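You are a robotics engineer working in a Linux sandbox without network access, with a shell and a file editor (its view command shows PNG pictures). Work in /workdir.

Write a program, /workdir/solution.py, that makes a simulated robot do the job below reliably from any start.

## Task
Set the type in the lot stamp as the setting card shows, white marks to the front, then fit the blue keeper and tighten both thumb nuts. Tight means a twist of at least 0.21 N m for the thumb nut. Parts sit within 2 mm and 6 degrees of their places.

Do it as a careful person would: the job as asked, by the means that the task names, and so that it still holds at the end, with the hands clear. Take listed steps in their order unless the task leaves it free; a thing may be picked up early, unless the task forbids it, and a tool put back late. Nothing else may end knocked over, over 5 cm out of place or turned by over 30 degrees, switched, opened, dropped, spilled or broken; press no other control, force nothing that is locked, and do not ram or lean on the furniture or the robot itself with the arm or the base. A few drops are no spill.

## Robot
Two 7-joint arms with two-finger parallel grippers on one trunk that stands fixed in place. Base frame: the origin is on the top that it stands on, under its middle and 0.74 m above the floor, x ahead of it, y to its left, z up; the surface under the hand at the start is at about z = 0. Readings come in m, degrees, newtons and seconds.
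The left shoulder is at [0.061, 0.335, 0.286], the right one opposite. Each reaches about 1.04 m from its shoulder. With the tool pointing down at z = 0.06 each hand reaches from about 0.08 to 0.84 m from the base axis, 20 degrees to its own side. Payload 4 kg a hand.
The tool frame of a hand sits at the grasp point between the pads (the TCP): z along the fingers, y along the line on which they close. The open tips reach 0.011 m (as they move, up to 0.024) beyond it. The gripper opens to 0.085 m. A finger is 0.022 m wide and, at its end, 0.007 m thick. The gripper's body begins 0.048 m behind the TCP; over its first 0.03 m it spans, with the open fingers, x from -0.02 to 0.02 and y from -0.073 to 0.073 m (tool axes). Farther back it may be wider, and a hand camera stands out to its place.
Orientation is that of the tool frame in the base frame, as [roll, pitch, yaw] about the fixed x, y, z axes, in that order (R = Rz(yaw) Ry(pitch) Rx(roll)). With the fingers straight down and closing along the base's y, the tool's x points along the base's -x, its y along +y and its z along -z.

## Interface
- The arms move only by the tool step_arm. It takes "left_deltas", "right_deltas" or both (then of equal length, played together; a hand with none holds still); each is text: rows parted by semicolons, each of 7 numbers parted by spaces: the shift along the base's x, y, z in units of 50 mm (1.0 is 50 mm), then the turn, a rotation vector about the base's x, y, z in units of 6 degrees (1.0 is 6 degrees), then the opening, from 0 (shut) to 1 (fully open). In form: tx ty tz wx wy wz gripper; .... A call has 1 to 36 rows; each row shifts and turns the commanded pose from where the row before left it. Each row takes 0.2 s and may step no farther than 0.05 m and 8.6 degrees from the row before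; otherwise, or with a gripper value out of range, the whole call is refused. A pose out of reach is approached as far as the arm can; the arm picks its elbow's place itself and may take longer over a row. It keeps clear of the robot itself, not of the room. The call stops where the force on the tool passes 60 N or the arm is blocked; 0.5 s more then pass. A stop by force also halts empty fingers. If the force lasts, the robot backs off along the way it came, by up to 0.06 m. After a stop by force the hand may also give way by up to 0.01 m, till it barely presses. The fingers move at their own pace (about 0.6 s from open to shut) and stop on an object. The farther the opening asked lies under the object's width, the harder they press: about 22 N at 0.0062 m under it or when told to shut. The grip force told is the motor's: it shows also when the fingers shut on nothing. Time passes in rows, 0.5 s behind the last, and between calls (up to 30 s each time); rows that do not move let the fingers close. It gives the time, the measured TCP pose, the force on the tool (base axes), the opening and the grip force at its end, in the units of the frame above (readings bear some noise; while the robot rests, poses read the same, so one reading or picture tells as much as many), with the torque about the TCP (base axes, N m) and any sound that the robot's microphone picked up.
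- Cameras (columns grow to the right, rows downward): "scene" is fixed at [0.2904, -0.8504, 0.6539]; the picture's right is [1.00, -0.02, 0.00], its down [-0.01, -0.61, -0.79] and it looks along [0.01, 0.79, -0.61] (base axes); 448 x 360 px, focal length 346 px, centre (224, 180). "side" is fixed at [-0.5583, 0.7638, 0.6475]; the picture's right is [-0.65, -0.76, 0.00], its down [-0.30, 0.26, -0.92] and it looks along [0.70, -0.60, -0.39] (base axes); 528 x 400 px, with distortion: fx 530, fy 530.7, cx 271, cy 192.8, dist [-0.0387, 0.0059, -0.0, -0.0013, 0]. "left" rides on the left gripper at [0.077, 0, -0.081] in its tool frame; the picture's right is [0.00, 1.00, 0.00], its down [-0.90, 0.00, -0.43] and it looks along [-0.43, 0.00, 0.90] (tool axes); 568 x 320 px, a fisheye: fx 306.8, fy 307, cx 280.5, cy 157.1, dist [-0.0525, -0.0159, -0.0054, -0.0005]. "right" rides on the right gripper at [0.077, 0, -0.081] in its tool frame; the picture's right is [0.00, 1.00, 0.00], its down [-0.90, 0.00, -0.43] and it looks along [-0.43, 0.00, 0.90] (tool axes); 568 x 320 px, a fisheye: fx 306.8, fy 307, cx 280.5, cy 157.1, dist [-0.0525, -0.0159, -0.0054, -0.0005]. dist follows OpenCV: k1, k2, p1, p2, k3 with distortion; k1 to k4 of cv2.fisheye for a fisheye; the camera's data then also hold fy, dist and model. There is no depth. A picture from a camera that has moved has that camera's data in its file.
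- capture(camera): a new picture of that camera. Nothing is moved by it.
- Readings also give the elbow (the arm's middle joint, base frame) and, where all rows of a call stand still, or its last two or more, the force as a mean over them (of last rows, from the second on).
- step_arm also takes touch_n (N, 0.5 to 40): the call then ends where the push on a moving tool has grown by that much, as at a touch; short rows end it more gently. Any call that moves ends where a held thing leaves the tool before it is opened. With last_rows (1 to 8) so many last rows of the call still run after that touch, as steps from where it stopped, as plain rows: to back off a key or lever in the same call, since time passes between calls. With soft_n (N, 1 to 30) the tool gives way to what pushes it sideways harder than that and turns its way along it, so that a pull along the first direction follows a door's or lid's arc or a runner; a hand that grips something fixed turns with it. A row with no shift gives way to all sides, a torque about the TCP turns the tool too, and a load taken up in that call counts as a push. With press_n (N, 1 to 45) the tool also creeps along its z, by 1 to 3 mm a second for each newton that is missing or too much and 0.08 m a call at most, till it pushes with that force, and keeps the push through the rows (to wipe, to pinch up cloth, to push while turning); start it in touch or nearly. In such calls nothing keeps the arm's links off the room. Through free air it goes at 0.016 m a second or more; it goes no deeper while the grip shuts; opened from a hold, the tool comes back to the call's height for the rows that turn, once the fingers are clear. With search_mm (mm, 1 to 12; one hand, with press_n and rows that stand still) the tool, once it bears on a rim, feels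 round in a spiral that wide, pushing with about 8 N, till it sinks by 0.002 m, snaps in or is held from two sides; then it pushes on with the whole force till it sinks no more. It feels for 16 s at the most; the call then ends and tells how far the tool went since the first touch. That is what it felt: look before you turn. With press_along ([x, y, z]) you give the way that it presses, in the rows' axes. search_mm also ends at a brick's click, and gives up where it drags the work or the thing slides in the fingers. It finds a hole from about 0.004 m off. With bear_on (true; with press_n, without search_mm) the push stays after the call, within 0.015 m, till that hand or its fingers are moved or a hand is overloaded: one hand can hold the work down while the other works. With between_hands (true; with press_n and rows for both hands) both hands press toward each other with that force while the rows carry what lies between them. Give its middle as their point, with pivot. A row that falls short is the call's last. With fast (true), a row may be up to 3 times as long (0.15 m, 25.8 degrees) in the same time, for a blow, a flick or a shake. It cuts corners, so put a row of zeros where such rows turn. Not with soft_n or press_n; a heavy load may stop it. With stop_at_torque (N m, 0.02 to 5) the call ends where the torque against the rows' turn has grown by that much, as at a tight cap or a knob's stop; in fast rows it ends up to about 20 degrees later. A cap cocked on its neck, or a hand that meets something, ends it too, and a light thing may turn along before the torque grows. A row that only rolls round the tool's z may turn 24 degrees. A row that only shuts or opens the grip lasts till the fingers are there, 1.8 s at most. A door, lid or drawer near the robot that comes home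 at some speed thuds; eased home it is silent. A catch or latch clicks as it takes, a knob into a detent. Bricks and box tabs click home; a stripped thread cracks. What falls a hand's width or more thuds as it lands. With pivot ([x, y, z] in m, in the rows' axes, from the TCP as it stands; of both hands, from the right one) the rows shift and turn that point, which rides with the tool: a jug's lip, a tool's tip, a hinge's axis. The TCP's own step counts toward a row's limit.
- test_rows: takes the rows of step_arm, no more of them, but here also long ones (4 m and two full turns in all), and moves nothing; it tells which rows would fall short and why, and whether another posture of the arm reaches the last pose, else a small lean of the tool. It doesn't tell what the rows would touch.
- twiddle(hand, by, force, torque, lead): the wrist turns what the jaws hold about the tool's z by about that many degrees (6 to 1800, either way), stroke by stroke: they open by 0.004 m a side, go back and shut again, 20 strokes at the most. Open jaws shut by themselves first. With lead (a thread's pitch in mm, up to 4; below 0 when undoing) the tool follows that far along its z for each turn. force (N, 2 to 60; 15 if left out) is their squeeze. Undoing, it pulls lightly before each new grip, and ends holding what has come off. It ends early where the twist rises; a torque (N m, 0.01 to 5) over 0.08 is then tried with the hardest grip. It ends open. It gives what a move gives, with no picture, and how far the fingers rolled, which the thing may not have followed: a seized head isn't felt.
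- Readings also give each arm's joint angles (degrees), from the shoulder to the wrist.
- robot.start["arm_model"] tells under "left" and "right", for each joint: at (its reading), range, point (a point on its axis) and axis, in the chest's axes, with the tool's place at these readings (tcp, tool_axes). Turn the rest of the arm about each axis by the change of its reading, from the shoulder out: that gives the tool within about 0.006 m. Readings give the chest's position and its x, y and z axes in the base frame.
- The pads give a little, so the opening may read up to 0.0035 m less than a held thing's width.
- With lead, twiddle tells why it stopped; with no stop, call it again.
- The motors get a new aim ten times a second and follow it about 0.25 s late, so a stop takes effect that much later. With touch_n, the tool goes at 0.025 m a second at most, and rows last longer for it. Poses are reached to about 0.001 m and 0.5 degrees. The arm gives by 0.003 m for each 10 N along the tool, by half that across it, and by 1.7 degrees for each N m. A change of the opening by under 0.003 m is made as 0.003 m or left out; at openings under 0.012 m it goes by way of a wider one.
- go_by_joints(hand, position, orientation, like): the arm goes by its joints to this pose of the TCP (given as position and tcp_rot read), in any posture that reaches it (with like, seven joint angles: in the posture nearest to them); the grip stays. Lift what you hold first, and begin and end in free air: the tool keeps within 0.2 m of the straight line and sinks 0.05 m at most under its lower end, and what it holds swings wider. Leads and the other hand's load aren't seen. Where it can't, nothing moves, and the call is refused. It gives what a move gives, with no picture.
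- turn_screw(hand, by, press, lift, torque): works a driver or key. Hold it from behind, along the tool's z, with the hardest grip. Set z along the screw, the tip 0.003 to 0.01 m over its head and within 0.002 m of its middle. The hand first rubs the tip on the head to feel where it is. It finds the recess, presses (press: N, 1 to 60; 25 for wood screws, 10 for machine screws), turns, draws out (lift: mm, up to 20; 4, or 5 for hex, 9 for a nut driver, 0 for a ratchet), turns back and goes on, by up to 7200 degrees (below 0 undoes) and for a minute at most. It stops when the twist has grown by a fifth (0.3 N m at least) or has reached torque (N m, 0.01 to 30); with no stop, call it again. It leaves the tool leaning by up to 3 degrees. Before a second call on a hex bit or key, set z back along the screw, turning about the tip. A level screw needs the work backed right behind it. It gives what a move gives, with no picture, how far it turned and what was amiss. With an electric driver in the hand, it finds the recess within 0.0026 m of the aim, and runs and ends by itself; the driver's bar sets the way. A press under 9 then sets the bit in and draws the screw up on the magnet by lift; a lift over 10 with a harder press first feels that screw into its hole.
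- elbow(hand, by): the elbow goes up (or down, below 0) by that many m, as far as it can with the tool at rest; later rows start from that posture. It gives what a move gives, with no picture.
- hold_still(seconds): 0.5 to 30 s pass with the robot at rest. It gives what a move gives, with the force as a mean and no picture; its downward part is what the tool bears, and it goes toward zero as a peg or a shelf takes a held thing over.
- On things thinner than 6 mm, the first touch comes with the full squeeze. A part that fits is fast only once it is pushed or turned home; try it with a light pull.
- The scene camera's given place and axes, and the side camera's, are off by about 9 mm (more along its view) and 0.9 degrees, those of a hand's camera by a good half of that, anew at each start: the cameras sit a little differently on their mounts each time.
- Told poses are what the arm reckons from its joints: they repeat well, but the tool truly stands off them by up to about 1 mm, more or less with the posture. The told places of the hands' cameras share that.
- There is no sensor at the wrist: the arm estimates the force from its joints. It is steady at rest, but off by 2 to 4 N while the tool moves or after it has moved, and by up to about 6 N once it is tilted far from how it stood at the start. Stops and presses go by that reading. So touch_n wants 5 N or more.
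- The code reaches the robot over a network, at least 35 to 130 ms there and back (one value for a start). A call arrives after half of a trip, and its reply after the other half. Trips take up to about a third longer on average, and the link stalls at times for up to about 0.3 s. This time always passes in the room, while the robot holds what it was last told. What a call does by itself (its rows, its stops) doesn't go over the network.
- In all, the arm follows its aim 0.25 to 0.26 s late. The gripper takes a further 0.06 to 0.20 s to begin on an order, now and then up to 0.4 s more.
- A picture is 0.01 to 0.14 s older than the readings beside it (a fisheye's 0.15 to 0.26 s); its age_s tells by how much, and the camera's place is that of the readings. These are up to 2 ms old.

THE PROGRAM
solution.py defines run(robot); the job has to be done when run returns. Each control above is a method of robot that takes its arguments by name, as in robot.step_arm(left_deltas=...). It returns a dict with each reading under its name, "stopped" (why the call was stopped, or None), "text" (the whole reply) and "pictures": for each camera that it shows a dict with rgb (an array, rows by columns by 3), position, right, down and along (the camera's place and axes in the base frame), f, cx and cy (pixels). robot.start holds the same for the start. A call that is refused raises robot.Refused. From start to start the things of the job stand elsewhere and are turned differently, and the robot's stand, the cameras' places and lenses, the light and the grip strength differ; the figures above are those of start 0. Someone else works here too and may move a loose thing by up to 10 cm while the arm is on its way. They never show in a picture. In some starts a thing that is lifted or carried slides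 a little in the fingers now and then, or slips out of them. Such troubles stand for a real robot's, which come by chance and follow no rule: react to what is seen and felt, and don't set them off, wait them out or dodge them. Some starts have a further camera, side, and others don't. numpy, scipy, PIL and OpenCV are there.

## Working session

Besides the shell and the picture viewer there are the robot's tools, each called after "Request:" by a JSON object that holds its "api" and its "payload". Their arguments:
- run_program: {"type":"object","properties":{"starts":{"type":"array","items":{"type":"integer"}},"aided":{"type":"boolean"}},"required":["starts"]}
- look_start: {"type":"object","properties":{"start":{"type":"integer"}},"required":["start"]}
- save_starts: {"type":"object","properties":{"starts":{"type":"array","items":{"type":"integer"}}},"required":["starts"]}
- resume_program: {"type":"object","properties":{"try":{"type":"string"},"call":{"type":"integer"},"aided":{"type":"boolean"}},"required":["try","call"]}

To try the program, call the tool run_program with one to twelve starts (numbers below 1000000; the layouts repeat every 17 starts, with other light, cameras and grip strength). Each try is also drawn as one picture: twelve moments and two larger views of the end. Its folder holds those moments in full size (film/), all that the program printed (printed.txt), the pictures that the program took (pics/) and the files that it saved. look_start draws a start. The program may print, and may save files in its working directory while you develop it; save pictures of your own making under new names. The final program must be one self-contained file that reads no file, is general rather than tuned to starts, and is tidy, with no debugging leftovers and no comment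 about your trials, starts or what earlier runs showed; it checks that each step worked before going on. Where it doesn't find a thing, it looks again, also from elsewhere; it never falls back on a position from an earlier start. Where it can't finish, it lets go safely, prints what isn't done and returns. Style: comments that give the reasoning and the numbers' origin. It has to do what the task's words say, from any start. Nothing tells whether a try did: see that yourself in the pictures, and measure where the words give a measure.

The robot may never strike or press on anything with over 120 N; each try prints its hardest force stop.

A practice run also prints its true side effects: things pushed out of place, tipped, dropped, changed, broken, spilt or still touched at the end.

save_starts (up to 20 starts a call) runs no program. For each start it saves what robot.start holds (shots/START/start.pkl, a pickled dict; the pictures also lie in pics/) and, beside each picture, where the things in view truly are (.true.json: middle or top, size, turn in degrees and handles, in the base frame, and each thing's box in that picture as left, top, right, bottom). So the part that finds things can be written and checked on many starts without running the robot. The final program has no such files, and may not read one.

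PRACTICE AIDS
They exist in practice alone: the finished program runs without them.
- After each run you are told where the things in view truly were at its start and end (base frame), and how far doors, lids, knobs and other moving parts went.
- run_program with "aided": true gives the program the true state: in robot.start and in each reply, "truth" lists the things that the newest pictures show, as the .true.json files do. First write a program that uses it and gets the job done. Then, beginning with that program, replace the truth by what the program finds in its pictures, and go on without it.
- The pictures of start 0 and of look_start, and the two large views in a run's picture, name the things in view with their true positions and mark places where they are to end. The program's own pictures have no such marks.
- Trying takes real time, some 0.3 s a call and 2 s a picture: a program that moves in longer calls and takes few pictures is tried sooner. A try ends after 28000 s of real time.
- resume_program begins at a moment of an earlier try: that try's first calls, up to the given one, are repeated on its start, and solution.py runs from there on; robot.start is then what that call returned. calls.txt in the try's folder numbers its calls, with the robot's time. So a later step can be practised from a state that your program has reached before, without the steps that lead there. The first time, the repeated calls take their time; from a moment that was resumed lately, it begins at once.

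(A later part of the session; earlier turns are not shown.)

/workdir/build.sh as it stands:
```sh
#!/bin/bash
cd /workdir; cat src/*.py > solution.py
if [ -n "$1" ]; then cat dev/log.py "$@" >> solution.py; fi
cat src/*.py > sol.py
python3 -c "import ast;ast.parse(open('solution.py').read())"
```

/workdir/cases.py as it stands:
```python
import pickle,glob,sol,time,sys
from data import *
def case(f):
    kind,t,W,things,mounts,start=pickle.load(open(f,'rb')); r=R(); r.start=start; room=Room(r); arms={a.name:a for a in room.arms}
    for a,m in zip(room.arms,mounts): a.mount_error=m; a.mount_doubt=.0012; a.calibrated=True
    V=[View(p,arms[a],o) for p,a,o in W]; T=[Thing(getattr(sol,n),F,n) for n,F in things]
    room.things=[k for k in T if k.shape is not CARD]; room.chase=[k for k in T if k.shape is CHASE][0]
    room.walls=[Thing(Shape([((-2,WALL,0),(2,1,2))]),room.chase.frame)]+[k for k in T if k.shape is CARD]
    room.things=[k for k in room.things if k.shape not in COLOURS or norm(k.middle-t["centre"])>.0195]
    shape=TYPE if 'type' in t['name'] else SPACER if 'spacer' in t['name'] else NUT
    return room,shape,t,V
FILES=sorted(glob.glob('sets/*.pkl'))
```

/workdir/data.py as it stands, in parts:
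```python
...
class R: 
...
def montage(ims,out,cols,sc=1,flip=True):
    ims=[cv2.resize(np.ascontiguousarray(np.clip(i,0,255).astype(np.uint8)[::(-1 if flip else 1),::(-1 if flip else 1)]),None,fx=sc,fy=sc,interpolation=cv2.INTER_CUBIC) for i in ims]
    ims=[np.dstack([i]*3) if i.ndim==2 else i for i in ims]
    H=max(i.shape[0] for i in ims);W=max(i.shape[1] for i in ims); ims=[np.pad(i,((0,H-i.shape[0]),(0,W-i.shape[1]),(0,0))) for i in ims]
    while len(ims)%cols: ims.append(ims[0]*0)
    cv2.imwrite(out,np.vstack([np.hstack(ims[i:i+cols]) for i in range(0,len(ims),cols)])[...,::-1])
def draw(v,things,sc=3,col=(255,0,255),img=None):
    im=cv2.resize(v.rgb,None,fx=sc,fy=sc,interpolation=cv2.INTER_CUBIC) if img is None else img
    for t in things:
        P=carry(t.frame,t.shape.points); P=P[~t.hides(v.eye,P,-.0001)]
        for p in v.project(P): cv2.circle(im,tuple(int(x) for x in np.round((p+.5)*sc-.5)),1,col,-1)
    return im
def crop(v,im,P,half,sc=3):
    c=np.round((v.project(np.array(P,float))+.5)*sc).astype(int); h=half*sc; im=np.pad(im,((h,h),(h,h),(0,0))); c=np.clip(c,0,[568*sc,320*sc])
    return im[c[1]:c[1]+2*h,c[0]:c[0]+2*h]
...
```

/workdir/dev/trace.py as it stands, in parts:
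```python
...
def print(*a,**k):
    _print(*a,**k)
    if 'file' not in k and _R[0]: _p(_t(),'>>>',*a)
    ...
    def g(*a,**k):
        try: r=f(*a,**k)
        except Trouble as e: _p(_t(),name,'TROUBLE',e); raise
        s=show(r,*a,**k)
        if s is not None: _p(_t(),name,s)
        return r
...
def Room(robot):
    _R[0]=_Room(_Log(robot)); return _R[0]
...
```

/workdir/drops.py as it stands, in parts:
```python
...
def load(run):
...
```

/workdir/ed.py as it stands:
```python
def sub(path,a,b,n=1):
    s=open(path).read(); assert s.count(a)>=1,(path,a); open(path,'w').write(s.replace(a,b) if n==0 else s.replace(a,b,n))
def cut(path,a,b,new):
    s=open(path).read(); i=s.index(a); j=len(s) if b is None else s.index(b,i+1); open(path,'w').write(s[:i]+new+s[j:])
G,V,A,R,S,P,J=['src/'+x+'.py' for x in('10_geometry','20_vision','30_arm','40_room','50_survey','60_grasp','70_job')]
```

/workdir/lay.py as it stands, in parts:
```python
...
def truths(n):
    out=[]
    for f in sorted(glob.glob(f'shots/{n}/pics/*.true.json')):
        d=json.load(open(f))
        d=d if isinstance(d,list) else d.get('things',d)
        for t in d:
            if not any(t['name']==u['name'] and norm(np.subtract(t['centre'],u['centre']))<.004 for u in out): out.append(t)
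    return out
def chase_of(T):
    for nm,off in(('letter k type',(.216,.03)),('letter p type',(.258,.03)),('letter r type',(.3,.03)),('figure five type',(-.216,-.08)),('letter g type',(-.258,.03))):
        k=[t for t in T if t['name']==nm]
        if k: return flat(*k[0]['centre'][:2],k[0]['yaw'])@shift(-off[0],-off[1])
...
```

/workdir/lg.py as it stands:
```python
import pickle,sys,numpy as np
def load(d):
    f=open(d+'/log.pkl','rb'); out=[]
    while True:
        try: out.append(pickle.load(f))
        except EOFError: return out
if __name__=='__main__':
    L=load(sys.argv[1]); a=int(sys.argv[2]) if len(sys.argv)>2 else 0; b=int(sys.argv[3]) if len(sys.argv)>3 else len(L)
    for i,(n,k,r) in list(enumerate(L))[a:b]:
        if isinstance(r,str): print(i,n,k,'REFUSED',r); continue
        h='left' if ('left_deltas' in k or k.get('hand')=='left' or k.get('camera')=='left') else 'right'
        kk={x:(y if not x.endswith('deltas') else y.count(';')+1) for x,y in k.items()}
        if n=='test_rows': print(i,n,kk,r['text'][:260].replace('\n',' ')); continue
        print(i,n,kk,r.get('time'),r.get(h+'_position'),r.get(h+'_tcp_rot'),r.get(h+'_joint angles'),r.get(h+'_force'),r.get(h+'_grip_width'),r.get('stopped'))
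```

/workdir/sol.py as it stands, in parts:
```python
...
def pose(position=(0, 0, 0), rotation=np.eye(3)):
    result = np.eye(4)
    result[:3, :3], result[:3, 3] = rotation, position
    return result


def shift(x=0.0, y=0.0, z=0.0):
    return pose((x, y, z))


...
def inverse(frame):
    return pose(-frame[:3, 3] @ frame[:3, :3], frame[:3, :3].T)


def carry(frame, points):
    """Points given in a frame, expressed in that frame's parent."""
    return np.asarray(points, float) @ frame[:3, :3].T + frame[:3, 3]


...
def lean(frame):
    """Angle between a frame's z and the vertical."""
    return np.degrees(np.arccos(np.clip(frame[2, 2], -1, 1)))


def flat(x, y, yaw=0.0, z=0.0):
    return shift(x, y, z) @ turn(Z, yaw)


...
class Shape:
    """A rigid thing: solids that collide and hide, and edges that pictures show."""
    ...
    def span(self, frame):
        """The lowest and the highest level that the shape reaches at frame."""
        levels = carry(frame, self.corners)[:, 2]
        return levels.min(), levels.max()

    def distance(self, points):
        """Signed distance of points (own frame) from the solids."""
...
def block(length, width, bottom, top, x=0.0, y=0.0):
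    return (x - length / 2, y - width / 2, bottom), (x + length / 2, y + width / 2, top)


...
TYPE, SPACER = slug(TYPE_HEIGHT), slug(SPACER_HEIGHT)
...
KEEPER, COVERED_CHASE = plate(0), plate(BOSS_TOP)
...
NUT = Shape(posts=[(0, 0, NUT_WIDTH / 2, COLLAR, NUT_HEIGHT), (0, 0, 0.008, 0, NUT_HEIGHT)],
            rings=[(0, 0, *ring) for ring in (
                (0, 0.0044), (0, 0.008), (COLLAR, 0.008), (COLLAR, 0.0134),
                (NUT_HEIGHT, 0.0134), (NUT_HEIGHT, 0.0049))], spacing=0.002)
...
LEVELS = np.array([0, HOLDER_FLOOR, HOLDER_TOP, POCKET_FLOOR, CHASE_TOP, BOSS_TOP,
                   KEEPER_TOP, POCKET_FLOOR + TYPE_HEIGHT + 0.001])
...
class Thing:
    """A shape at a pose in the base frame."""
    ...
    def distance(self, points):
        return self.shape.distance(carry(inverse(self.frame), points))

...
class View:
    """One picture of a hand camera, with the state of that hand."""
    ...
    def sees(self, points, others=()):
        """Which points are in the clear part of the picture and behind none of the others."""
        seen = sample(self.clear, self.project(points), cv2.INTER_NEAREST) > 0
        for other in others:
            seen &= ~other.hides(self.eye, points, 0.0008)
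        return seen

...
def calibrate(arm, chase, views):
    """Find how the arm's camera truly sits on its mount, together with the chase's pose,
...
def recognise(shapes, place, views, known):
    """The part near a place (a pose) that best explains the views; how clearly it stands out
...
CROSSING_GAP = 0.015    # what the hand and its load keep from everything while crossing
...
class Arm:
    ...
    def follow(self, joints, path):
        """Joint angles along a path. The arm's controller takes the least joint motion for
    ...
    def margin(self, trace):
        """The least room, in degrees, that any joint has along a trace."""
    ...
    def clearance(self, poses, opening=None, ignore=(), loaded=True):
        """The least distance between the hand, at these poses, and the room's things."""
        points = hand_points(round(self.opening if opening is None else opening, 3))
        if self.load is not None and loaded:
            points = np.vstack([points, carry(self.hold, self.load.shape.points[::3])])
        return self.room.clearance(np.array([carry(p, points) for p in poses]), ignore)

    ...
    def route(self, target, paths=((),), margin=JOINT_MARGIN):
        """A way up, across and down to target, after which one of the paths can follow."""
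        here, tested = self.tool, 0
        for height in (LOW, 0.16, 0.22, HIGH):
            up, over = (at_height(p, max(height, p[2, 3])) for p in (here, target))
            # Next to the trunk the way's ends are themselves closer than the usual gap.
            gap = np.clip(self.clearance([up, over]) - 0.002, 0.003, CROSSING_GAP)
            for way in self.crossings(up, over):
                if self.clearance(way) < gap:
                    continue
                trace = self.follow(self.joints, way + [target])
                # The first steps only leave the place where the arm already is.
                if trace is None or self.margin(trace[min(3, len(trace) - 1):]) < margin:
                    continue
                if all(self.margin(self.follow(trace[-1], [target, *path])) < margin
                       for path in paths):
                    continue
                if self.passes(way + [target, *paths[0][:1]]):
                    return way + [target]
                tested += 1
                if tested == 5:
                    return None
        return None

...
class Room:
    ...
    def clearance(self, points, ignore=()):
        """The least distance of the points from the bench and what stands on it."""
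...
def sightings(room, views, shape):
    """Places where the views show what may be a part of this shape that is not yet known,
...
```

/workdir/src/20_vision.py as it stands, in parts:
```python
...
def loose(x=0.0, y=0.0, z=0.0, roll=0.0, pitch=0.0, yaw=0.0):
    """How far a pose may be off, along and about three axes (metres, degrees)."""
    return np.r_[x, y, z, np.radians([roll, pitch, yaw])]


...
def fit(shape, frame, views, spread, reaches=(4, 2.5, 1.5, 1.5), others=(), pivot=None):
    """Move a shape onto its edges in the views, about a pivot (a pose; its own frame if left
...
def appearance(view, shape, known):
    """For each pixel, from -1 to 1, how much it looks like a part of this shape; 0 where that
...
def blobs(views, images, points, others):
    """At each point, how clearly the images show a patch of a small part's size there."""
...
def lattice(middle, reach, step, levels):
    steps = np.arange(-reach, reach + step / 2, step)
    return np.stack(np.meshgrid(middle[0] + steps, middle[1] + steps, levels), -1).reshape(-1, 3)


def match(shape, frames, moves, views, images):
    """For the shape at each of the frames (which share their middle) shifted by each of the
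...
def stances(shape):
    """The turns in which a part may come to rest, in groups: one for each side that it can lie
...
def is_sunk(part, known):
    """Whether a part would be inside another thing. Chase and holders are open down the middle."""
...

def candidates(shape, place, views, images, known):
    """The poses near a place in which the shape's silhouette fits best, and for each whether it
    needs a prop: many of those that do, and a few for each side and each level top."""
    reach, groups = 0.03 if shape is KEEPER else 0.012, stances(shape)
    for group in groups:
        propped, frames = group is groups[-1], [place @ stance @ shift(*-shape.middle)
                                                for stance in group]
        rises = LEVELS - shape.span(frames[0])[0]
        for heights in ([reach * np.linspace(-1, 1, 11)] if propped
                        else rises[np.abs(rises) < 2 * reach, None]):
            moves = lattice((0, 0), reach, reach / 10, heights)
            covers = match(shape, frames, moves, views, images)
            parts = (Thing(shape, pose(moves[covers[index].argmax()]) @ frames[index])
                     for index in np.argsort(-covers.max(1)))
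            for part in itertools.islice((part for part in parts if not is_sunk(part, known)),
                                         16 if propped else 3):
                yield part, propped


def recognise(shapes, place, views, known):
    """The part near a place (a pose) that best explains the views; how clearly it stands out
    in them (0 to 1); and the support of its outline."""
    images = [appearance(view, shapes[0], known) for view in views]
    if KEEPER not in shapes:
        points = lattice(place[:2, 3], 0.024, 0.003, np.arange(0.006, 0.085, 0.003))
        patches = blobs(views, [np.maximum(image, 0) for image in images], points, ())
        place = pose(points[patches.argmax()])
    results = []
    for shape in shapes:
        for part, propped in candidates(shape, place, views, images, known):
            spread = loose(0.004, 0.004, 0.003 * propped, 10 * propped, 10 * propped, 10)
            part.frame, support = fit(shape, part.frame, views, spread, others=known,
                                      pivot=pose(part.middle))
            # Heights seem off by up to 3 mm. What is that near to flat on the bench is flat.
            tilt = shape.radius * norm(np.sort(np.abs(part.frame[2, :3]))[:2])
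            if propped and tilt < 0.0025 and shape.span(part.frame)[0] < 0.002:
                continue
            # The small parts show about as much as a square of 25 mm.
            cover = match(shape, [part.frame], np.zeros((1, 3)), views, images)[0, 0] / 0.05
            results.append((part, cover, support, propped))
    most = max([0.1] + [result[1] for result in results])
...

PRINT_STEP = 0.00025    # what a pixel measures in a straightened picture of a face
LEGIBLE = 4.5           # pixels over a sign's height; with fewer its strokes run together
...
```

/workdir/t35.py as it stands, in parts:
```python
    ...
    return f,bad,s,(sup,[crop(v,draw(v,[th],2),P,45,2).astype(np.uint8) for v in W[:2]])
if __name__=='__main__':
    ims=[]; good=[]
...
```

```bash
cd /workdir; cat > mkset2.py <<'E'
"""survey brass cases -> sets2/*.pkl (same format as sets, with two dummy views in front)"""
import pickle,sys,os,lg,lay,numpy as np,re
from data import *
os.makedirs('sets2',exist_ok=True)
run=sys.argv[1]
L=lg.load('runs/'+run); r=R(); r.start=start=dict(L[0][2]); room=Room(r); pics={}; rd=dict(start); n=0
for name,k,rep in L[1:]:
    if isinstance(rep,str): continue
    n+=1
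    if name=='capture': pics[n]=(rep['pictures'][k['camera']],k['camera'],rd[k['camera']+'_grip_width'])
    elif name!='test_rows': rd.update(rep)
del L
T=lay.truths(int(run.split('start')[1])%17); C=lay.chase_of(T); arms={a.name:a for a in room.arms}; F=C; groups=[]
for l in open(f'runs/{run}/trace.txt'):
    if ' survey ' in l: break
    if ' calibrate ' in l:
        c,name,k=int(l.split('#')[1].split()[0]),l.split()[3],int(l.split('n=')[1].split()[0])
        W=[View(p,arms[a],o) for i,(p,a,o) in pics.items() if a==name and i<=c][-k:]
        F,sup=calibrate(arms[name],C,W)
    if ' recognise ' in l and 'None' not in l:
        c,k=int(l.split('#')[1].split()[0]),int(l.split('n=')[1].split()[0]); P=carry(C,np.array([float(x) for x in l.split('(')[1].split('|')[0].split()])/1000)
        if k==2: groups.append(None)
        groups[-1]=(c,k,P)
for i,(c,k,P) in enumerate(groups):
    t=min((t for t in T if t['name'] in('brass spacer','thumb nut')),key=lambda t:norm(t['centre'][:2]-P[:2]))
    if norm(t['centre'][:2]-P[:2])>.03: print('skip',run,c); continue
    W=[x for j,x in pics.items() if j<=c][-k:]
    things=[('CHASE',F)]+[('HOLDER',F@shift(x,y)) for x,y in((.3,.03),(-.3,.03),(-.3,-.08))]
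    pickle.dump(('survey',t,W[:2]+W,things,[a.mount_error for a in room.arms],start),open(f'sets2/{run[1:3]}_{run[9:]}_{i:02d}.pkl','wb'))
print(run,[g[1] for g in groups])
E
export OMP_NUM_THREADS=1 OPENBLAS_NUM_THREADS=1; ./build.sh dev/trace.py; time (ls runs | grep -E "^0(37|39|44|45|46|47)" | xargs -P 2 -n 1 python3 mkset2.py); ls sets2 | wc -l
```

```text
037_start22 [2, 2, 3, 2]
037_start23 [3, 2, 3, 2]
037_start26 []
037_start24 [2, 4, 2, 2]
037_start29 [3, 2, 2, 2]
037_start30 [2, 2, 2, 2]
037_start31 [3, 2, 2, 2]
037_start32 [2, 3, 2, 2]
039_start23 [3, 2, 3, 2]
039_start25 [2, 2, 2, 3]
039_start26 [2, 2, 2, 2]
039_start27 [4, 2, 2, 3]
039_start29 [3, 2, 2, 2]
044_start1 [2, 3, 3, 2]
044_start18 [2, 2, 2, 3]
044_start21 [2, 2, 2, 2]
044_start4 [2, 2, 2, 2]
045_start0 [2, 2, 2, 2]
045_start10 [4, 2, 2, 3]
045_start5 [2, 3, 2, 2]
046_start33 [2, 2, 2, 2]
046_start34 [2, 2, 2, 2]
046_start35 [2, 3, 2, 3]
046_start36 [2, 2, 2, 2]
046_start37 [2, 2, 2, 2]
046_start38 [2, 2, 2, 2]
046_start39 [2, 2, 4, 2]
046_start40 [3, 2, 3, 2]
047_start10 [4, 3, 3, 2]
047_start3 [2, 2, 2, 2]
047_start35 [2, 3, 2, 3]
047_start7 [2, 4, 2, 2]
124
real	0m47.832s
user	1m30.357s
sys	0m3.870s
```

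```bash
cd /workdir; cat > t59.py <<'E'
from cases import *
import multiprocessing as mp
cv2.setNumThreads(1)
pat=sys.argv[1] if len(sys.argv)>1 else ''
def one(f):
    room,shape,t,V=case(f); P=np.array(t['centre']); known=[k for k in room.obstacles if k.distance(P)<.15]; out=[]
    for N in range(2,len(V)-1):
        t0=time.time(); W=V[2:2+N]; th,cov,sup=recognise((SPACER,NUT),pose(P+(.004,-.004,0)),W,known)
        if th is None: out.append((True,0,'none',False)); continue
        e=(th.middle-P)*1000; L=lean(th.frame); bad=norm(e)>3.5 or abs(L-t['tilt'])>2 or th.shape is not shape
        plain=abs(th.shape.span(th.frame)[0])<.0005 and L%90<.5
        done=N==4 or sup>.72 and (plain or N==3)
        out.append((bad,sup,'n=%d %s %d c%.2f s%.2f%s'%(N,e.round(1),round(L),cov,sup,' BAD' if bad else ''),done))
        if done: break
    return f,t,out
if __name__=='__main__':
    S=[];nb=0;nv=0
    with mp.Pool(2) as p:
        for f,t,out in p.imap(one,sorted(glob.glob('sets2/*%s*.pkl'%pat))):
            nv+=len(out)+1; nb+=out[-1][0]; S.append(out[-1][1])
            if any(o[0] for o in out) or not out[-1][3]: print(f[6:-4],t['name'][:5],t['tilt'],' | '.join(o[2] for o in out),'' if out[-1][3] else 'OPEN')
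    print(len(S),'cases; bad',nb,'views',nv,'support',np.percentile(S,(0,10,50)).round(2))
E
export OMP_NUM_THREADS=1 OPENBLAS_NUM_THREADS=1; time python3 t59.py
```

```text
37_23_00 thumb 0 n=2 [-2.3 -2.9 54. ] 180 c0.58 s0.27 BAD | n=3 [-0.1  0.5  0. ] 0 c0.90 s1.00 
37_23_02 thumb 0 n=2 [-0.7  1.  20. ] 180 c0.75 s0.36 BAD | n=3 [0.3 0.1 0. ] 0 c0.90 s1.00 
37_24_01 brass 0 n=2 [ 0.5 -0.4  8. ] 0 c0.62 s0.61 BAD | n=3 [ 0.3 -0.5  0. ] 0 c0.72 s0.68 | n=4 [ 0.6 -0.2  0. ] 0 c0.76 s0.72 
37_29_00 thumb 0 n=2 [0.2 2.5 8. ] 0 c0.82 s0.57 BAD | n=3 [0.2 0.6 0. ] 0 c0.89 s0.98 
37_31_00 thumb 0 n=2 [ 1.4  1.4 16. ] 180 c0.78 s0.31 BAD | n=3 [ 0.4 -0.4  0. ] 0 c0.92 s0.95 
37_32_01 brass 0 n=2 [-0.1  0.9 32.6] 0 c0.47 s0.45 BAD | n=3 [-0.3  1.2  0. ] 0 c0.73 s0.73 
39_23_00 thumb 0 n=2 [-2.4 -2.8 59. ] 180 c0.57 s0.28 BAD | n=3 [0.1 0.3 0. ] 0 c0.91 s1.00 
39_23_02 thumb 0 n=2 [-0.5  1.  20. ] 180 c0.75 s0.42 BAD | n=3 [ 0.2 -0.   0. ] 0 c0.91 s1.00 
39_25_03 thumb 0 n=2 [-4.6 -2.1 46. ] 180 c0.60 s0.23 BAD | n=3 [-0.6  0.   0. ] 0 c0.90 s1.00 
39_27_00 thumb 0 n=2 [-4.  -2.1 54. ] 180 c0.55 s0.21 BAD | n=3 [-0.3 -0.3  8. ] 0 c0.87 s0.74 BAD 
39_29_00 thumb 0 n=2 [0.1 2.6 8. ] 0 c0.79 s0.55 BAD | n=3 [0.2 0.6 0. ] 0 c0.90 s0.97 
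44_18_03 thumb 0 n=2 [-0.9 -2.8 59.9] 19 c0.59 s0.26 BAD | n=3 [ 0.  -0.5  0. ] 0 c0.88 s1.00 
44_1_01 thumb 0 n=2 [-0.3 -0.9  8. ] 180 c0.89 s0.49 BAD | n=3 [ 0.  -0.5  0. ] 0 c0.91 s0.98 
44_1_02 brass 0 n=2 [ 0.7 15.6 46. ] 0 c0.49 s0.46 BAD | n=3 [ 0.2 -0.3  0. ] 0 c0.76 s0.84 
45_10_00 thumb 0 n=2 [-4.  -0.1 54. ] 180 c0.55 s0.32 BAD | n=3 [0.2 1.4 3.4] 163 c0.86 s0.54 BAD | n=4 [-1.   1.  -2.7] 12 c0.89 s0.88 BAD 
46_35_01 brass 0 n=2 [ 1.6 12.3 51.7] 168 c0.49 s0.66 BAD | n=3 [0.9 0.1 0. ] 0 c0.76 s0.87 
46_35_03 thumb 0 n=2 [ 0.8 -0.9 16. ] 180 c0.79 s0.39 BAD | n=3 [ 1.  -0.3  0. ] 0 c0.90 s1.00 
46_40_00 thumb 0 n=2 [-3.6 -1.2 46. ] 180 c0.63 s0.20 BAD | n=3 [-0.6  0.6  0. ] 0 c0.89 s0.95 
46_40_02 thumb 0 n=2 [-1.3  0.5 16. ] 180 c0.81 s0.40 BAD | n=3 [-0.1  0.3  0. ] 0 c0.88 s0.98 
47_10_00 thumb 0 n=2 [-1.3  0.3 54. ] 180 c0.57 s0.26 BAD | n=3 [0.2 0.6 0. ] 0 c0.87 s0.68 | n=4 [-1.2  0.5 -2.7] 11 c0.90 s0.82 BAD 
47_10_01 thumb 0 n=2 [ 3.  -0.2 -2.5] 18 c0.86 s0.87 BAD | n=3 [ 1.6 -0.6 -1.5] 14 c0.89 s0.84 BAD 
47_35_01 brass 0 n=2 [ 1.9 11.4 40.6] 163 c0.52 s0.73 BAD | n=3 [0.8 0.1 0. ] 0 c0.75 s0.88 
47_35_03 thumb 0 n=2 [ 0.4 -1.1 16. ] 180 c0.79 s0.37 BAD | n=3 [ 0.9 -0.3  0. ] 0 c0.90 s1.00 
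124 cases; bad 4 views 281 support [0.7  0.77 0.9 ]
real	6m57.992s
user	13m40.286s
sys	0m0.371s
```

```bash
cd /workdir; rm -rf src_bak6; cp -r src src_bak6; cat > e.py <<'E'
from ed import *
sub(A,'''            gap = np.clip(self.clearance([up, over]) - 0.002, 0.003, CROSSING_GAP)
''','''            gap = np.clip(self.clearance([up, over]) - 0.002, 0.003, CROSSING_GAP)
            # Likewise, an arm that stands at a joint's stop may stay near it on the way.
            least = np.clip(self.margin(self.follow(self.joints, [up])) - 3, -20, margin)
''')
sub(A,'''self.margin(trace[min(3, len(trace) - 1):]) < margin:''','''self.margin(trace[min(3, len(trace) - 1):]) < least:''')
cut(V,'def candidates(','PRINT_STEP =','''def candidates(shape, place, views, images, known):
    """The poses near a place in which the shape's silhouette fits best, and for each whether it
    needs a prop: many of those that do, and a few for each side and each level top."""
    reach, groups = 0.03 if shape is KEEPER else 0.012, stances(shape)
    for group in groups:
        propped = group is groups[-1]
        frames = [place @ stance @ shift(*-shape.middle) for stance in group]
        moves = lattice((0, 0), reach, reach / 10, np.linspace(-reach, reach, 11) if propped else 0)
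        # The place's height is its least sure part, so the bench is tried in any case.
        rises = LEVELS - shape.span(frames[0])[0]
        for rise in [0] if propped else rises[(np.abs(rises) < 2 * reach) | (LEVELS == 0)]:
            raised = shift(z=rise) @ frames
            covers = match(shape, raised, moves, views, images)
            parts = (Thing(shape, pose(moves[covers[index].argmax()]) @ raised[index])
                     for index in np.argsort(-covers.max(1)))
            for part in itertools.islice((part for part in parts if not is_sunk(part, known)),
                                         16 if propped else 3):
                yield part, propped


def recognise(shapes, place, views, known):
    """The part near a place (a pose) that best explains the views; how clearly it stands out
    in them (0 to 1); and the support of its outline."""
    images = [appearance(view, shapes[0], known) for view in views]
    if KEEPER not in shapes:
        points = lattice(place[:2, 3], 0.024, 0.003, np.arange(0.006, 0.085, 0.003))
        patches = blobs(views, [np.maximum(image, 0) for image in images], points, ())
        place = pose(points[patches.argmax()])
    results = []
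    for shape in shapes:
        for part, propped in candidates(shape, place, views, images, known):
            spread = loose(0.004, 0.004, 0.003 * propped, 10 * propped, 10 * propped, 10)
            part.frame, joint = fit(shape, part.frame, views, spread, others=known,
                                    pivot=pose(part.middle))
            # Heights seem off by up to 3 mm. What is that near to flat on the bench is flat.
            tilt = shape.radius * norm(np.sort(np.abs(part.frame[2, :3]))[:2])
            on_bench = tilt < 0.0025 and shape.span(part.frame)[0] < 0.002
            if propped and on_bench:
                continue
            # Views disagree by up to 2 px, which a false tilt can make up for. So half the
            # support is for the outline alone, shifted to suit each view.
            single = np.mean([fit(shape, part.frame, [view], loose(0.001, 0.001), (2, 1.5), known,
                                  pose(part.middle))[1] for view in views])
            # The small parts show about as much as a square of 25 mm.
            cover = match(shape, [part.frame], np.zeros((1, 3)), views, images)[0, 0] / 0.05
            # A propped pose has more freedom to fit by chance, so it must do clearly better,
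            # and all the more one that has nothing to rest on.
            outline = carry(part.frame, shape.points)
            borne = on_bench or any(thing.distance(outline).min() < 0.008 for thing in known)
            results.append((part, cover, (joint + single) / 2, 0.12 * propped + 0.3 * (not borne)))
    most = max([0.1] + [result[1] for result in results])
    return max(results, key=lambda r: 2 * r[1] / most + r[2] - r[3], default=(None, 0, 0))[:3]


''')
E
python3 e.py; sed -i 's/on_bench = tilt/lying = tilt/; s/propped and on_bench:/propped and lying:/; s/borne = on_bench or/borne = lying or/' src/20_vision.py; ./build.sh dev/trace.py; export OMP_NUM_THREADS=1 OPENBLAS_NUM_THREADS=1; time python3 t59.py _10_; python3 t59.py _27_
```

```text
8 cases; bad 0 views 16 support [0.73 0.75 0.83]
4 cases; bad 0 views 8 support [0.79 0.82 0.91]
real	0m26.624s
user	0m50.073s
sys	0m0.330s
```

```bash
cd /workdir; export OMP_NUM_THREADS=1 OPENBLAS_NUM_THREADS=1; time python3 t59.py
```

```text
44_1_02 brass 0 n=2 [  1.8   3.5 -10. ] 90 c0.57 s0.47 BAD | n=3 [ 0.2 -0.3  0. ] 0 c0.76 s0.86 
46_35_01 brass 0 n=2 [0.7 1.4 0. ] 180 c0.66 s0.44 BAD | n=3 [0.9 0.1 0. ] 0 c0.76 s0.88 
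124 cases; bad 0 views 257 support [0.72 0.78 0.94]
real	6m22.483s
user	12m28.611s
sys	0m0.407s
```

```bash
cd /workdir; export OMP_NUM_THREADS=1 OPENBLAS_NUM_THREADS=1; time python3 t35.py 3
```

```text
28_0_03 BAD e three type [107.  81.   7.] tilt 90 | [2.3 1.7 2. ] 86 cov 0.78 sup 0.54 5.2s
28_0_04 low re four type [-169.  -60.   11.] tilt 90 | [ 0.9  1.5 -0.1] 88 cov 0.83 sup 0.86 5.8s
39_25_00 BAD two type [-213.  -16.   12.] tilt 90 | [  4.7 -10.1  -1.2] 90 cov 1.01 sup 0.85 6.1s
67 good; support percentiles [0.64 0.74 0.84]
real	3m37.911s
user	7m11.074s
sys	0m0.485s
```

```bash
cd /workdir; diff -r src_bak6 src | head -90; export OMP_NUM_THREADS=1 OPENBLAS_NUM_THREADS=1; python3 t35.py 3 28_0_03; python3 t35.py 4 28_0_03; python3 t35.py 2 28_0_03
```

```text
diff -r src_bak6/20_vision.py src/20_vision.py
385,386c385,388
<         propped, frames = group is groups[-1], [place @ stance @ shift(*-shape.middle)
<                                                 for stance in group]
---
>         propped = group is groups[-1]
>         frames = [place @ stance @ shift(*-shape.middle) for stance in group]
>         moves = lattice((0, 0), reach, reach / 10, np.linspace(-reach, reach, 11) if propped else 0)
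>         # The place's height is its least sure part, so the bench is tried in any case.
388,392c390,393
<         for heights in ([reach * np.linspace(-1, 1, 11)] if propped
<                         else rises[np.abs(rises) < 2 * reach, None]):
<             moves = lattice((0, 0), reach, reach / 10, heights)
<             covers = match(shape, frames, moves, views, images)
<             parts = (Thing(shape, pose(moves[covers[index].argmax()]) @ frames[index])
---
>         for rise in [0] if propped else rises[(np.abs(rises) < 2 * reach) | (LEVELS == 0)]:
>             raised = shift(z=rise) @ frames
>             covers = match(shape, raised, moves, views, images)
>             parts = (Thing(shape, pose(moves[covers[index].argmax()]) @ raised[index])
411,412c412,413
<             part.frame, support = fit(shape, part.frame, views, spread, others=known,
<                                       pivot=pose(part.middle))
---
>             part.frame, joint = fit(shape, part.frame, views, spread, others=known,
>                                     pivot=pose(part.middle))
415c416,417
<             if propped and tilt < 0.0025 and shape.span(part.frame)[0] < 0.002:
---
>             lying = tilt < 0.0025 and shape.span(part.frame)[0] < 0.002
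>             if propped and lying:
416a419,422
>             # Views disagree by up to 2 px, which a false tilt can make up for. So half the
>             # support is for the outline alone, shifted to suit each view.
>             single = np.mean([fit(shape, part.frame, [view], loose(0.001, 0.001), (2, 1.5), known,
>                                   pose(part.middle))[1] for view in views])
419c425,429
<             results.append((part, cover, support, propped))
---
>             # A propped pose has more freedom to fit by chance, so it must do clearly better,
>             # and all the more one that has nothing to rest on.
>             outline = carry(part.frame, shape.points)
>             borne = lying or any(thing.distance(outline).min() < 0.008 for thing in known)
>             results.append((part, cover, (joint + single) / 2, 0.12 * propped + 0.3 * (not borne)))
421,423c431
<     # A propped pose has more freedom to fit by chance, so it must do clearly better.
<     return max(results, key=lambda r: 2 * r[1] / most + r[2] - 0.12 * r[3],
<                default=(None, 0, 0))[:3]
---
>     return max(results, key=lambda r: 2 * r[1] / most + r[2] - r[3], default=(None, 0, 0))[:3]
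diff -r src_bak6/30_arm.py src/30_arm.py
177a178,179
>             # Likewise, an arm that stands at a joint's stop may stay near it on the way.
>             least = np.clip(self.margin(self.follow(self.joints, [up])) - 3, -20, margin)
183c185
<                 if trace is None or self.margin(trace[min(3, len(trace) - 1):]) < margin:
---
>                 if trace is None or self.margin(trace[min(3, len(trace) - 1):]) < least:
28_0_03 BAD e three type [107.  81.   7.] tilt 90 | [2.3 1.7 2. ] 86 cov 0.78 sup 0.54 5.3s
1 good; support percentiles [0.88 0.88 0.88]
28_0_03 BAD e three type [107.  81.   7.] tilt 90 | [2.2 2.1 1.1] 86 cov 0.79 sup 0.55 3.5sTraceback (most recent call last):
  File "/workdir/t35.py", line 20, in <module>
    print(len(good),'good; support percentiles',np.percentile(good,(0,10,50)).round(2))
                                                ~~~~~~~~~~~~~^^^^^^^^^^^^^^^^
    return _quantile_unchecked(
        a, q, axis, out, overwrite_input, method, keepdims, weights)
    return _ureduce(a,
                    func=_quantile_ureduce_func,
    ...<5 lines>...
                    overwrite_input=overwrite_input,
                    method=method)
    r = func(a, **kwargs)
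    result = _quantile(arr,
                       quantiles=q,
    ...<2 lines>...
                       out=out,
                       weights=wgt)
    slices_having_nans = np.isnan(arr[-1, ...])
                                  ~~~^^^^^^^^^
IndexError: index -1 is out of bounds for axis 0 with size 0
Traceback (most recent call last):
  File "/workdir/t35.py", line 20, in <module>
    print(len(good),'good; support percentiles',np.percentile(good,(0,10,50)).round(2))
                                                ~~~~~~~~~~~~~^^^^^^^^^^^^^^^^
IndexError: index -1 is out of bounds for axis 0 with size 0
```

```bash
cd /workdir; cat > t60.py <<'E'
"""false leads: recognise at the strongest sightings that are no part"""
from cases import *
import multiprocessing as mp
cv2.setNumThreads(1)
def one(f):
    room,shape,t,V=case(f); P=np.array(t['centre']); out=[]
    if len(V)<5: return f,out
    room.things.append(Thing(Shape([block(.05,.05,0,.04)]),pose(P*(1,1,0)))); W=V[2:5]
    for s,p in sightings(room,V[:2],shape)[:8]:
        Q=p[:3,3]
        if norm((Q-P)[:2])<.05 or not all(v.sees(Q[None]).all() for v in W) or len(out)==2: continue
        known=[k for k in room.obstacles if k.distance(Q)<.15]
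        th,cov,sup=recognise((shape,) if shape is TYPE else (SPACER,NUT),p,W,known)
        out.append((cov*sup,cov,sup,s,(carry(inverse(room.chase.frame),Q)*1000).round()))
    return f,out
if __name__=='__main__':
    A=[]
    with mp.Pool(2) as p:
        for f,out in p.imap(one,FILES): A+=[(*o,f) for o in out]
    print(len(A))
    for a in sorted(A,key=lambda a:-a[0])[:10]: print('%.2f c%.2f s%.2f lead %.2f'%a[:4],a[4],a[5])
E
export OMP_NUM_THREADS=1 OPENBLAS_NUM_THREADS=1; time python3 t60.py; cat dev/shove.py dev/stress.py
```

```text
28
0.92 c0.97 s0.95 lead 0.47 [-305.   70.   35.] sets/40_32_04.pkl
0.88 c0.96 s0.92 lead 0.47 [-310.   70.   12.] sets/40_32_06.pkl
0.82 c0.92 s0.88 lead 0.49 [65. 45. 60.] sets/28_2_03.pkl
0.79 c0.84 s0.94 lead 0.46 [-30. -70.  12.] sets/40_22_08.pkl
0.75 c0.91 s0.83 lead 0.43 [-350.  -45.   35.] sets/40_24_09.pkl
0.74 c0.90 s0.83 lead 0.48 [40. 65. 60.] sets/28_0_03.pkl
0.74 c0.85 s0.87 lead 0.43 [-355.  -45.   12.] sets/40_24_07.pkl
0.73 c0.84 s0.88 lead 0.46 [-155.   85.   12.] sets/40_21_07.pkl
0.63 c0.67 s0.95 lead 0.44 [-280. -155.   12.] sets/40_32_05.pkl
0.53 c0.69 s0.77 lead 0.42 [-245.  -70.   35.] sets/40_24_10.pkl
# dev only: falsify the belief about the chase now and then, as if someone had moved it
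_rng2=np.random.default_rng(); _when=set(_rng2.choice(12,1).tolist()+_rng2.choice([12,13,14],1).tolist()); _lift2=lift
def lift(move):
    r=_lift2(move); room=move.arm.room; n=len(room.fitted)
    if n in _when and apart(move.goal,room.chase.frame@SEATS[n].frame)<.003:
        _when.discard(n); a=_rng2.uniform(np.pi*.9,np.pi*2.1); d=_rng2.uniform(.04,.09)
        D=room.chase.frame@flat(d*np.cos(a),d*np.sin(a),_rng2.uniform(-12,12))@inverse(room.chase.frame)
        room.move_chase(D@room.chase.frame); move.goal=D@move.goal; move.place=D@move.place; print('SHOVE',n,round(d,3),round(np.degrees(a)))
    return r
# dev only: let go of the load now and then, in the middle of a move
_rng=np.random.default_rng(); _plan={}; _play=Arm.play; _lift=lift
RATE={TYPE:.25,SPACER:.35,NUT:.45,KEEPER:.45}
def lift(move):
    _plan.clear()
    if _rng.random()<RATE[move.part.shape]: _plan['rows']=int(_rng.uniform(2,32))
    return _lift(move)
def _stress(self,steps,**k):
    if self.load is not None and 'rows' in _plan and np.any(steps):
        n=_plan['rows']
        if n>=len(steps): _plan['rows']-=len(steps)
        else:
            _plan.clear(); r=_play(self,steps[:n],**k) if n else None
            if r: return r
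            part=self.load; self.load=None; self.grip=self.opening+.006; _p(_t(),'DROP at',_c(self.tool@self.hold))
            _play(self,(list(steps[n:n+2])+[np.zeros(6)]*3)[:4]); self.grip=0; self.load=part
            raise Trouble(f"the {part.name} has slipped out of the fingers")
    return _play(self,steps,**k)
Arm.play=_stress
real	1m27.636s
user	2m49.804s
sys	0m0.592s
```

```bash
cd /workdir; sed -i 's/if norm((Q-P)\[:2\])<.05 or/if s>.3 or norm((Q-P)[:2])<.05 or/; s/\[:8\]:/[:14]:/' t60.py; export OMP_NUM_THREADS=1 OPENBLAS_NUM_THREADS=1; time python3 t60.py
```

```text
15
0.73 c0.84 s0.88 lead 0.16 [-175.   60.   60.] sets/40_21_07.pkl
0.50 c0.61 s0.83 lead 0.30 [-330.  -25.   60.] sets/40_24_06.pkl
0.45 c0.83 s0.55 lead 0.30 [-155.   15.   12.] sets/28_2_08.pkl
0.29 c0.47 s0.63 lead 0.13 [-195.   25.   35.] sets/40_22_05.pkl
0.26 c0.48 s0.54 lead 0.11 [-190.   15.   60.] sets/40_32_00.pkl
0.25 c0.46 s0.54 lead 0.17 [-190.   35.   12.] sets/40_30_06.pkl
0.25 c0.51 s0.49 lead 0.28 [-190.   30.   12.] sets/40_30_01.pkl
0.25 c0.46 s0.53 lead 0.10 [-205.    5.   60.] sets/40_30_06.pkl
0.14 c0.42 s0.34 lead 0.12 [ 50. 105.  60.] sets/28_2_03.pkl
0.10 c0.26 s0.40 lead 0.21 [-190.   30.   12.] sets/40_30_00.pkl
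real	0m49.530s
user	1m33.428s
sys	0m0.590s
```

```bash
cd /workdir; cat > t61.py <<'E'
from cases import *
ims=[]
for f,Q in (('40_22_05',(-195,25,35)),('40_32_00',(-190,15,60)),('40_30_06',(-190,35,12)),('40_30_01',(-190,30,12)),('28_2_08',(-155,15,12)),('40_24_06',(-330,-25,60))):
    room,shape,t,V=case('sets/%s.pkl'%f); P=np.array(t['centre']); Q=carry(room.chase.frame,np.array(Q)/1000); W=V[2:5]
    room.things.append(Thing(Shape([block(.05,.05,0,.04)]),pose(P*(1,1,0))))
    known=[k for k in room.obstacles if k.distance(Q)<.15]
    th,cov,sup=recognise((shape,) if shape is TYPE else (SPACER,NUT),pose(Q),W,known)
    print(f,t['name'],(carry(inverse(room.chase.frame),th.middle)*1000).round(),round(lean(th.frame)),round(cov,2),round(sup,2),'joint %.2f'%fit(th.shape,th.frame,W,loose(.0001,.0001),(1.5,),known)[1])
    ims+=[crop(v,draw(v,[th],2),th.middle,55,2).astype(np.uint8) for v in W]
montage(ims,'m.png',6,1)
E
python3 t61.py
```

```text
40_22_05 figure five type [-185.   29.    1.] 155 0.47 0.63 joint 0.61
40_32_00 letter p type [-185.   30.    1.] 146 0.48 0.54 joint 0.53
40_30_06 letter f type [-183.   33.   -3.] 149 0.46 0.54 joint 0.52
40_30_01 letter r type [-185.   30.    1.] 147 0.51 0.49 joint 0.50
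28_2_08 figure seven type [-154.   -1.   11.] 92 0.83 0.55 joint 0.52
40_24_06 letter g type [-350.  -38.   10.] 90 0.61 0.83 joint 0.82
```

View /workdir/m.png

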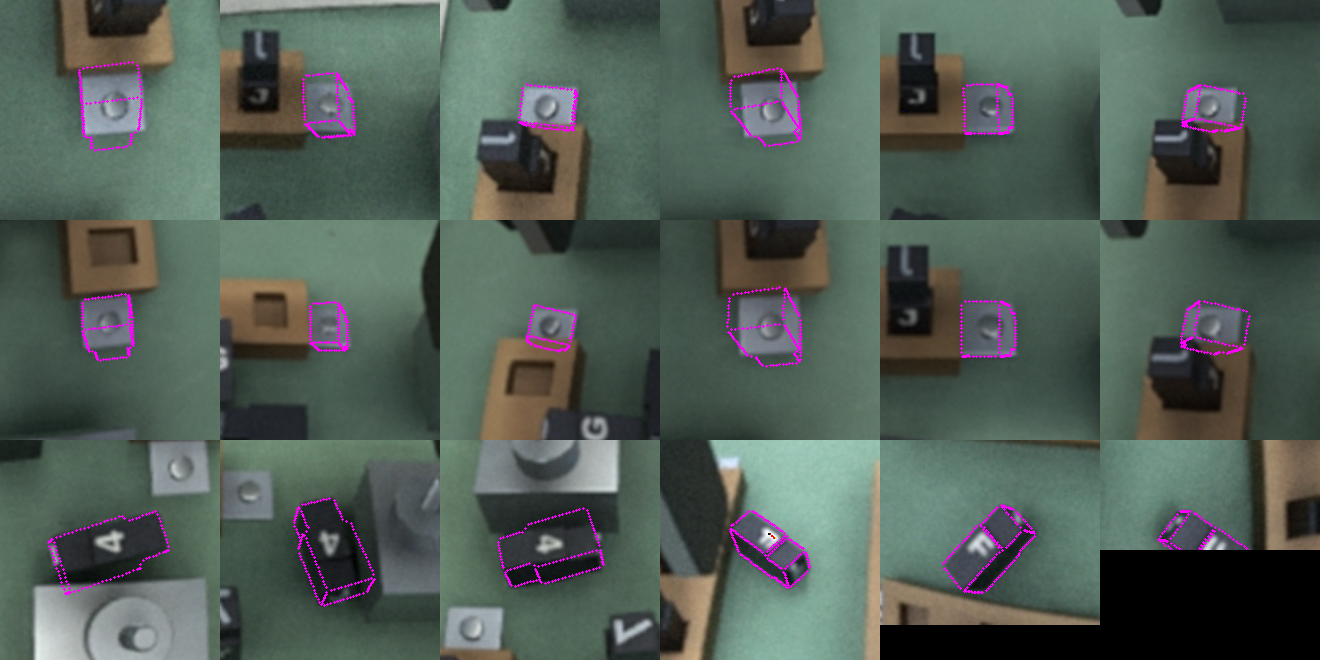

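```bash
cd /workdir; cat > e.py <<'E'
from ed import *
sub(V,'''            # Heights seem off by up to 3 mm. What is that near to flat on the bench is flat.
            tilt = shape.radius * norm(np.sort(np.abs(part.frame[2, :3]))[:2])
            lying = tilt < 0.0025 and shape.span(part.frame)[0] < 0.002
            if propped and lying:
                continue
''','''            # Heights seem off by up to 3 mm. What is that near to flat on the bench is flat,
            # and what would reach much deeper into it is something else.
            tilt = shape.radius * norm(np.sort(np.abs(part.frame[2, :3]))[:2])
            bottom = shape.span(part.frame)[0]
            lying = tilt < 0.0025 and bottom < 0.002
            if propped and lying or bottom < -0.006:
                continue
''')
E
python3 e.py; ./build.sh dev/trace.py; export OMP_NUM_THREADS=1 OPENBLAS_NUM_THREADS=1; python3 t60.py; python3 t35.py 3
```

```text
15
0.73 c0.84 s0.88 lead 0.16 [-175.   60.   60.] sets/40_21_07.pkl
0.50 c0.61 s0.83 lead 0.30 [-330.  -25.   60.] sets/40_24_06.pkl
0.45 c0.83 s0.55 lead 0.30 [-155.   15.   12.] sets/28_2_08.pkl
0.14 c0.42 s0.34 lead 0.12 [ 50. 105.  60.] sets/28_2_03.pkl
0.13 c0.36 s0.38 lead 0.13 [-195.   25.   35.] sets/40_22_05.pkl
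0.11 c0.43 s0.25 lead 0.28 [-190.   30.   12.] sets/40_30_01.pkl
0.09 c0.37 s0.25 lead 0.17 [ 95. 120.  60.] sets/40_32_08.pkl
0.09 c0.38 s0.23 lead 0.11 [-190.   15.   60.] sets/40_32_00.pkl
0.09 c0.39 s0.22 lead 0.17 [-190.   35.   12.] sets/40_30_06.pkl
0.09 c0.39 s0.22 lead 0.10 [-205.    5.   60.] sets/40_30_06.pkl
28_0_03 BAD e three type [107.  81.   7.] tilt 90 | [2.3 1.7 2. ] 86 cov 0.78 sup 0.54 5.5s
28_0_04 low re four type [-169.  -60.   11.] tilt 90 | [ 0.9  1.5 -0.1] 88 cov 0.83 sup 0.86 5.9s
39_25_00 BAD two type [-213.  -16.   12.] tilt 90 | [  4.7 -10.1  -1.2] 90 cov 1.01 sup 0.85 6.3s
67 good; support percentiles [0.64 0.74 0.84]
```

```bash
cd /workdir; ./build.sh dev/trace.py dev/shove.py dev/stress.py; sed -i 's/^RATE=.*/RATE={TYPE:.12,SPACER:.2,NUT:.35,KEEPER:.3}/' solution.py
```

```text
(no output)
```

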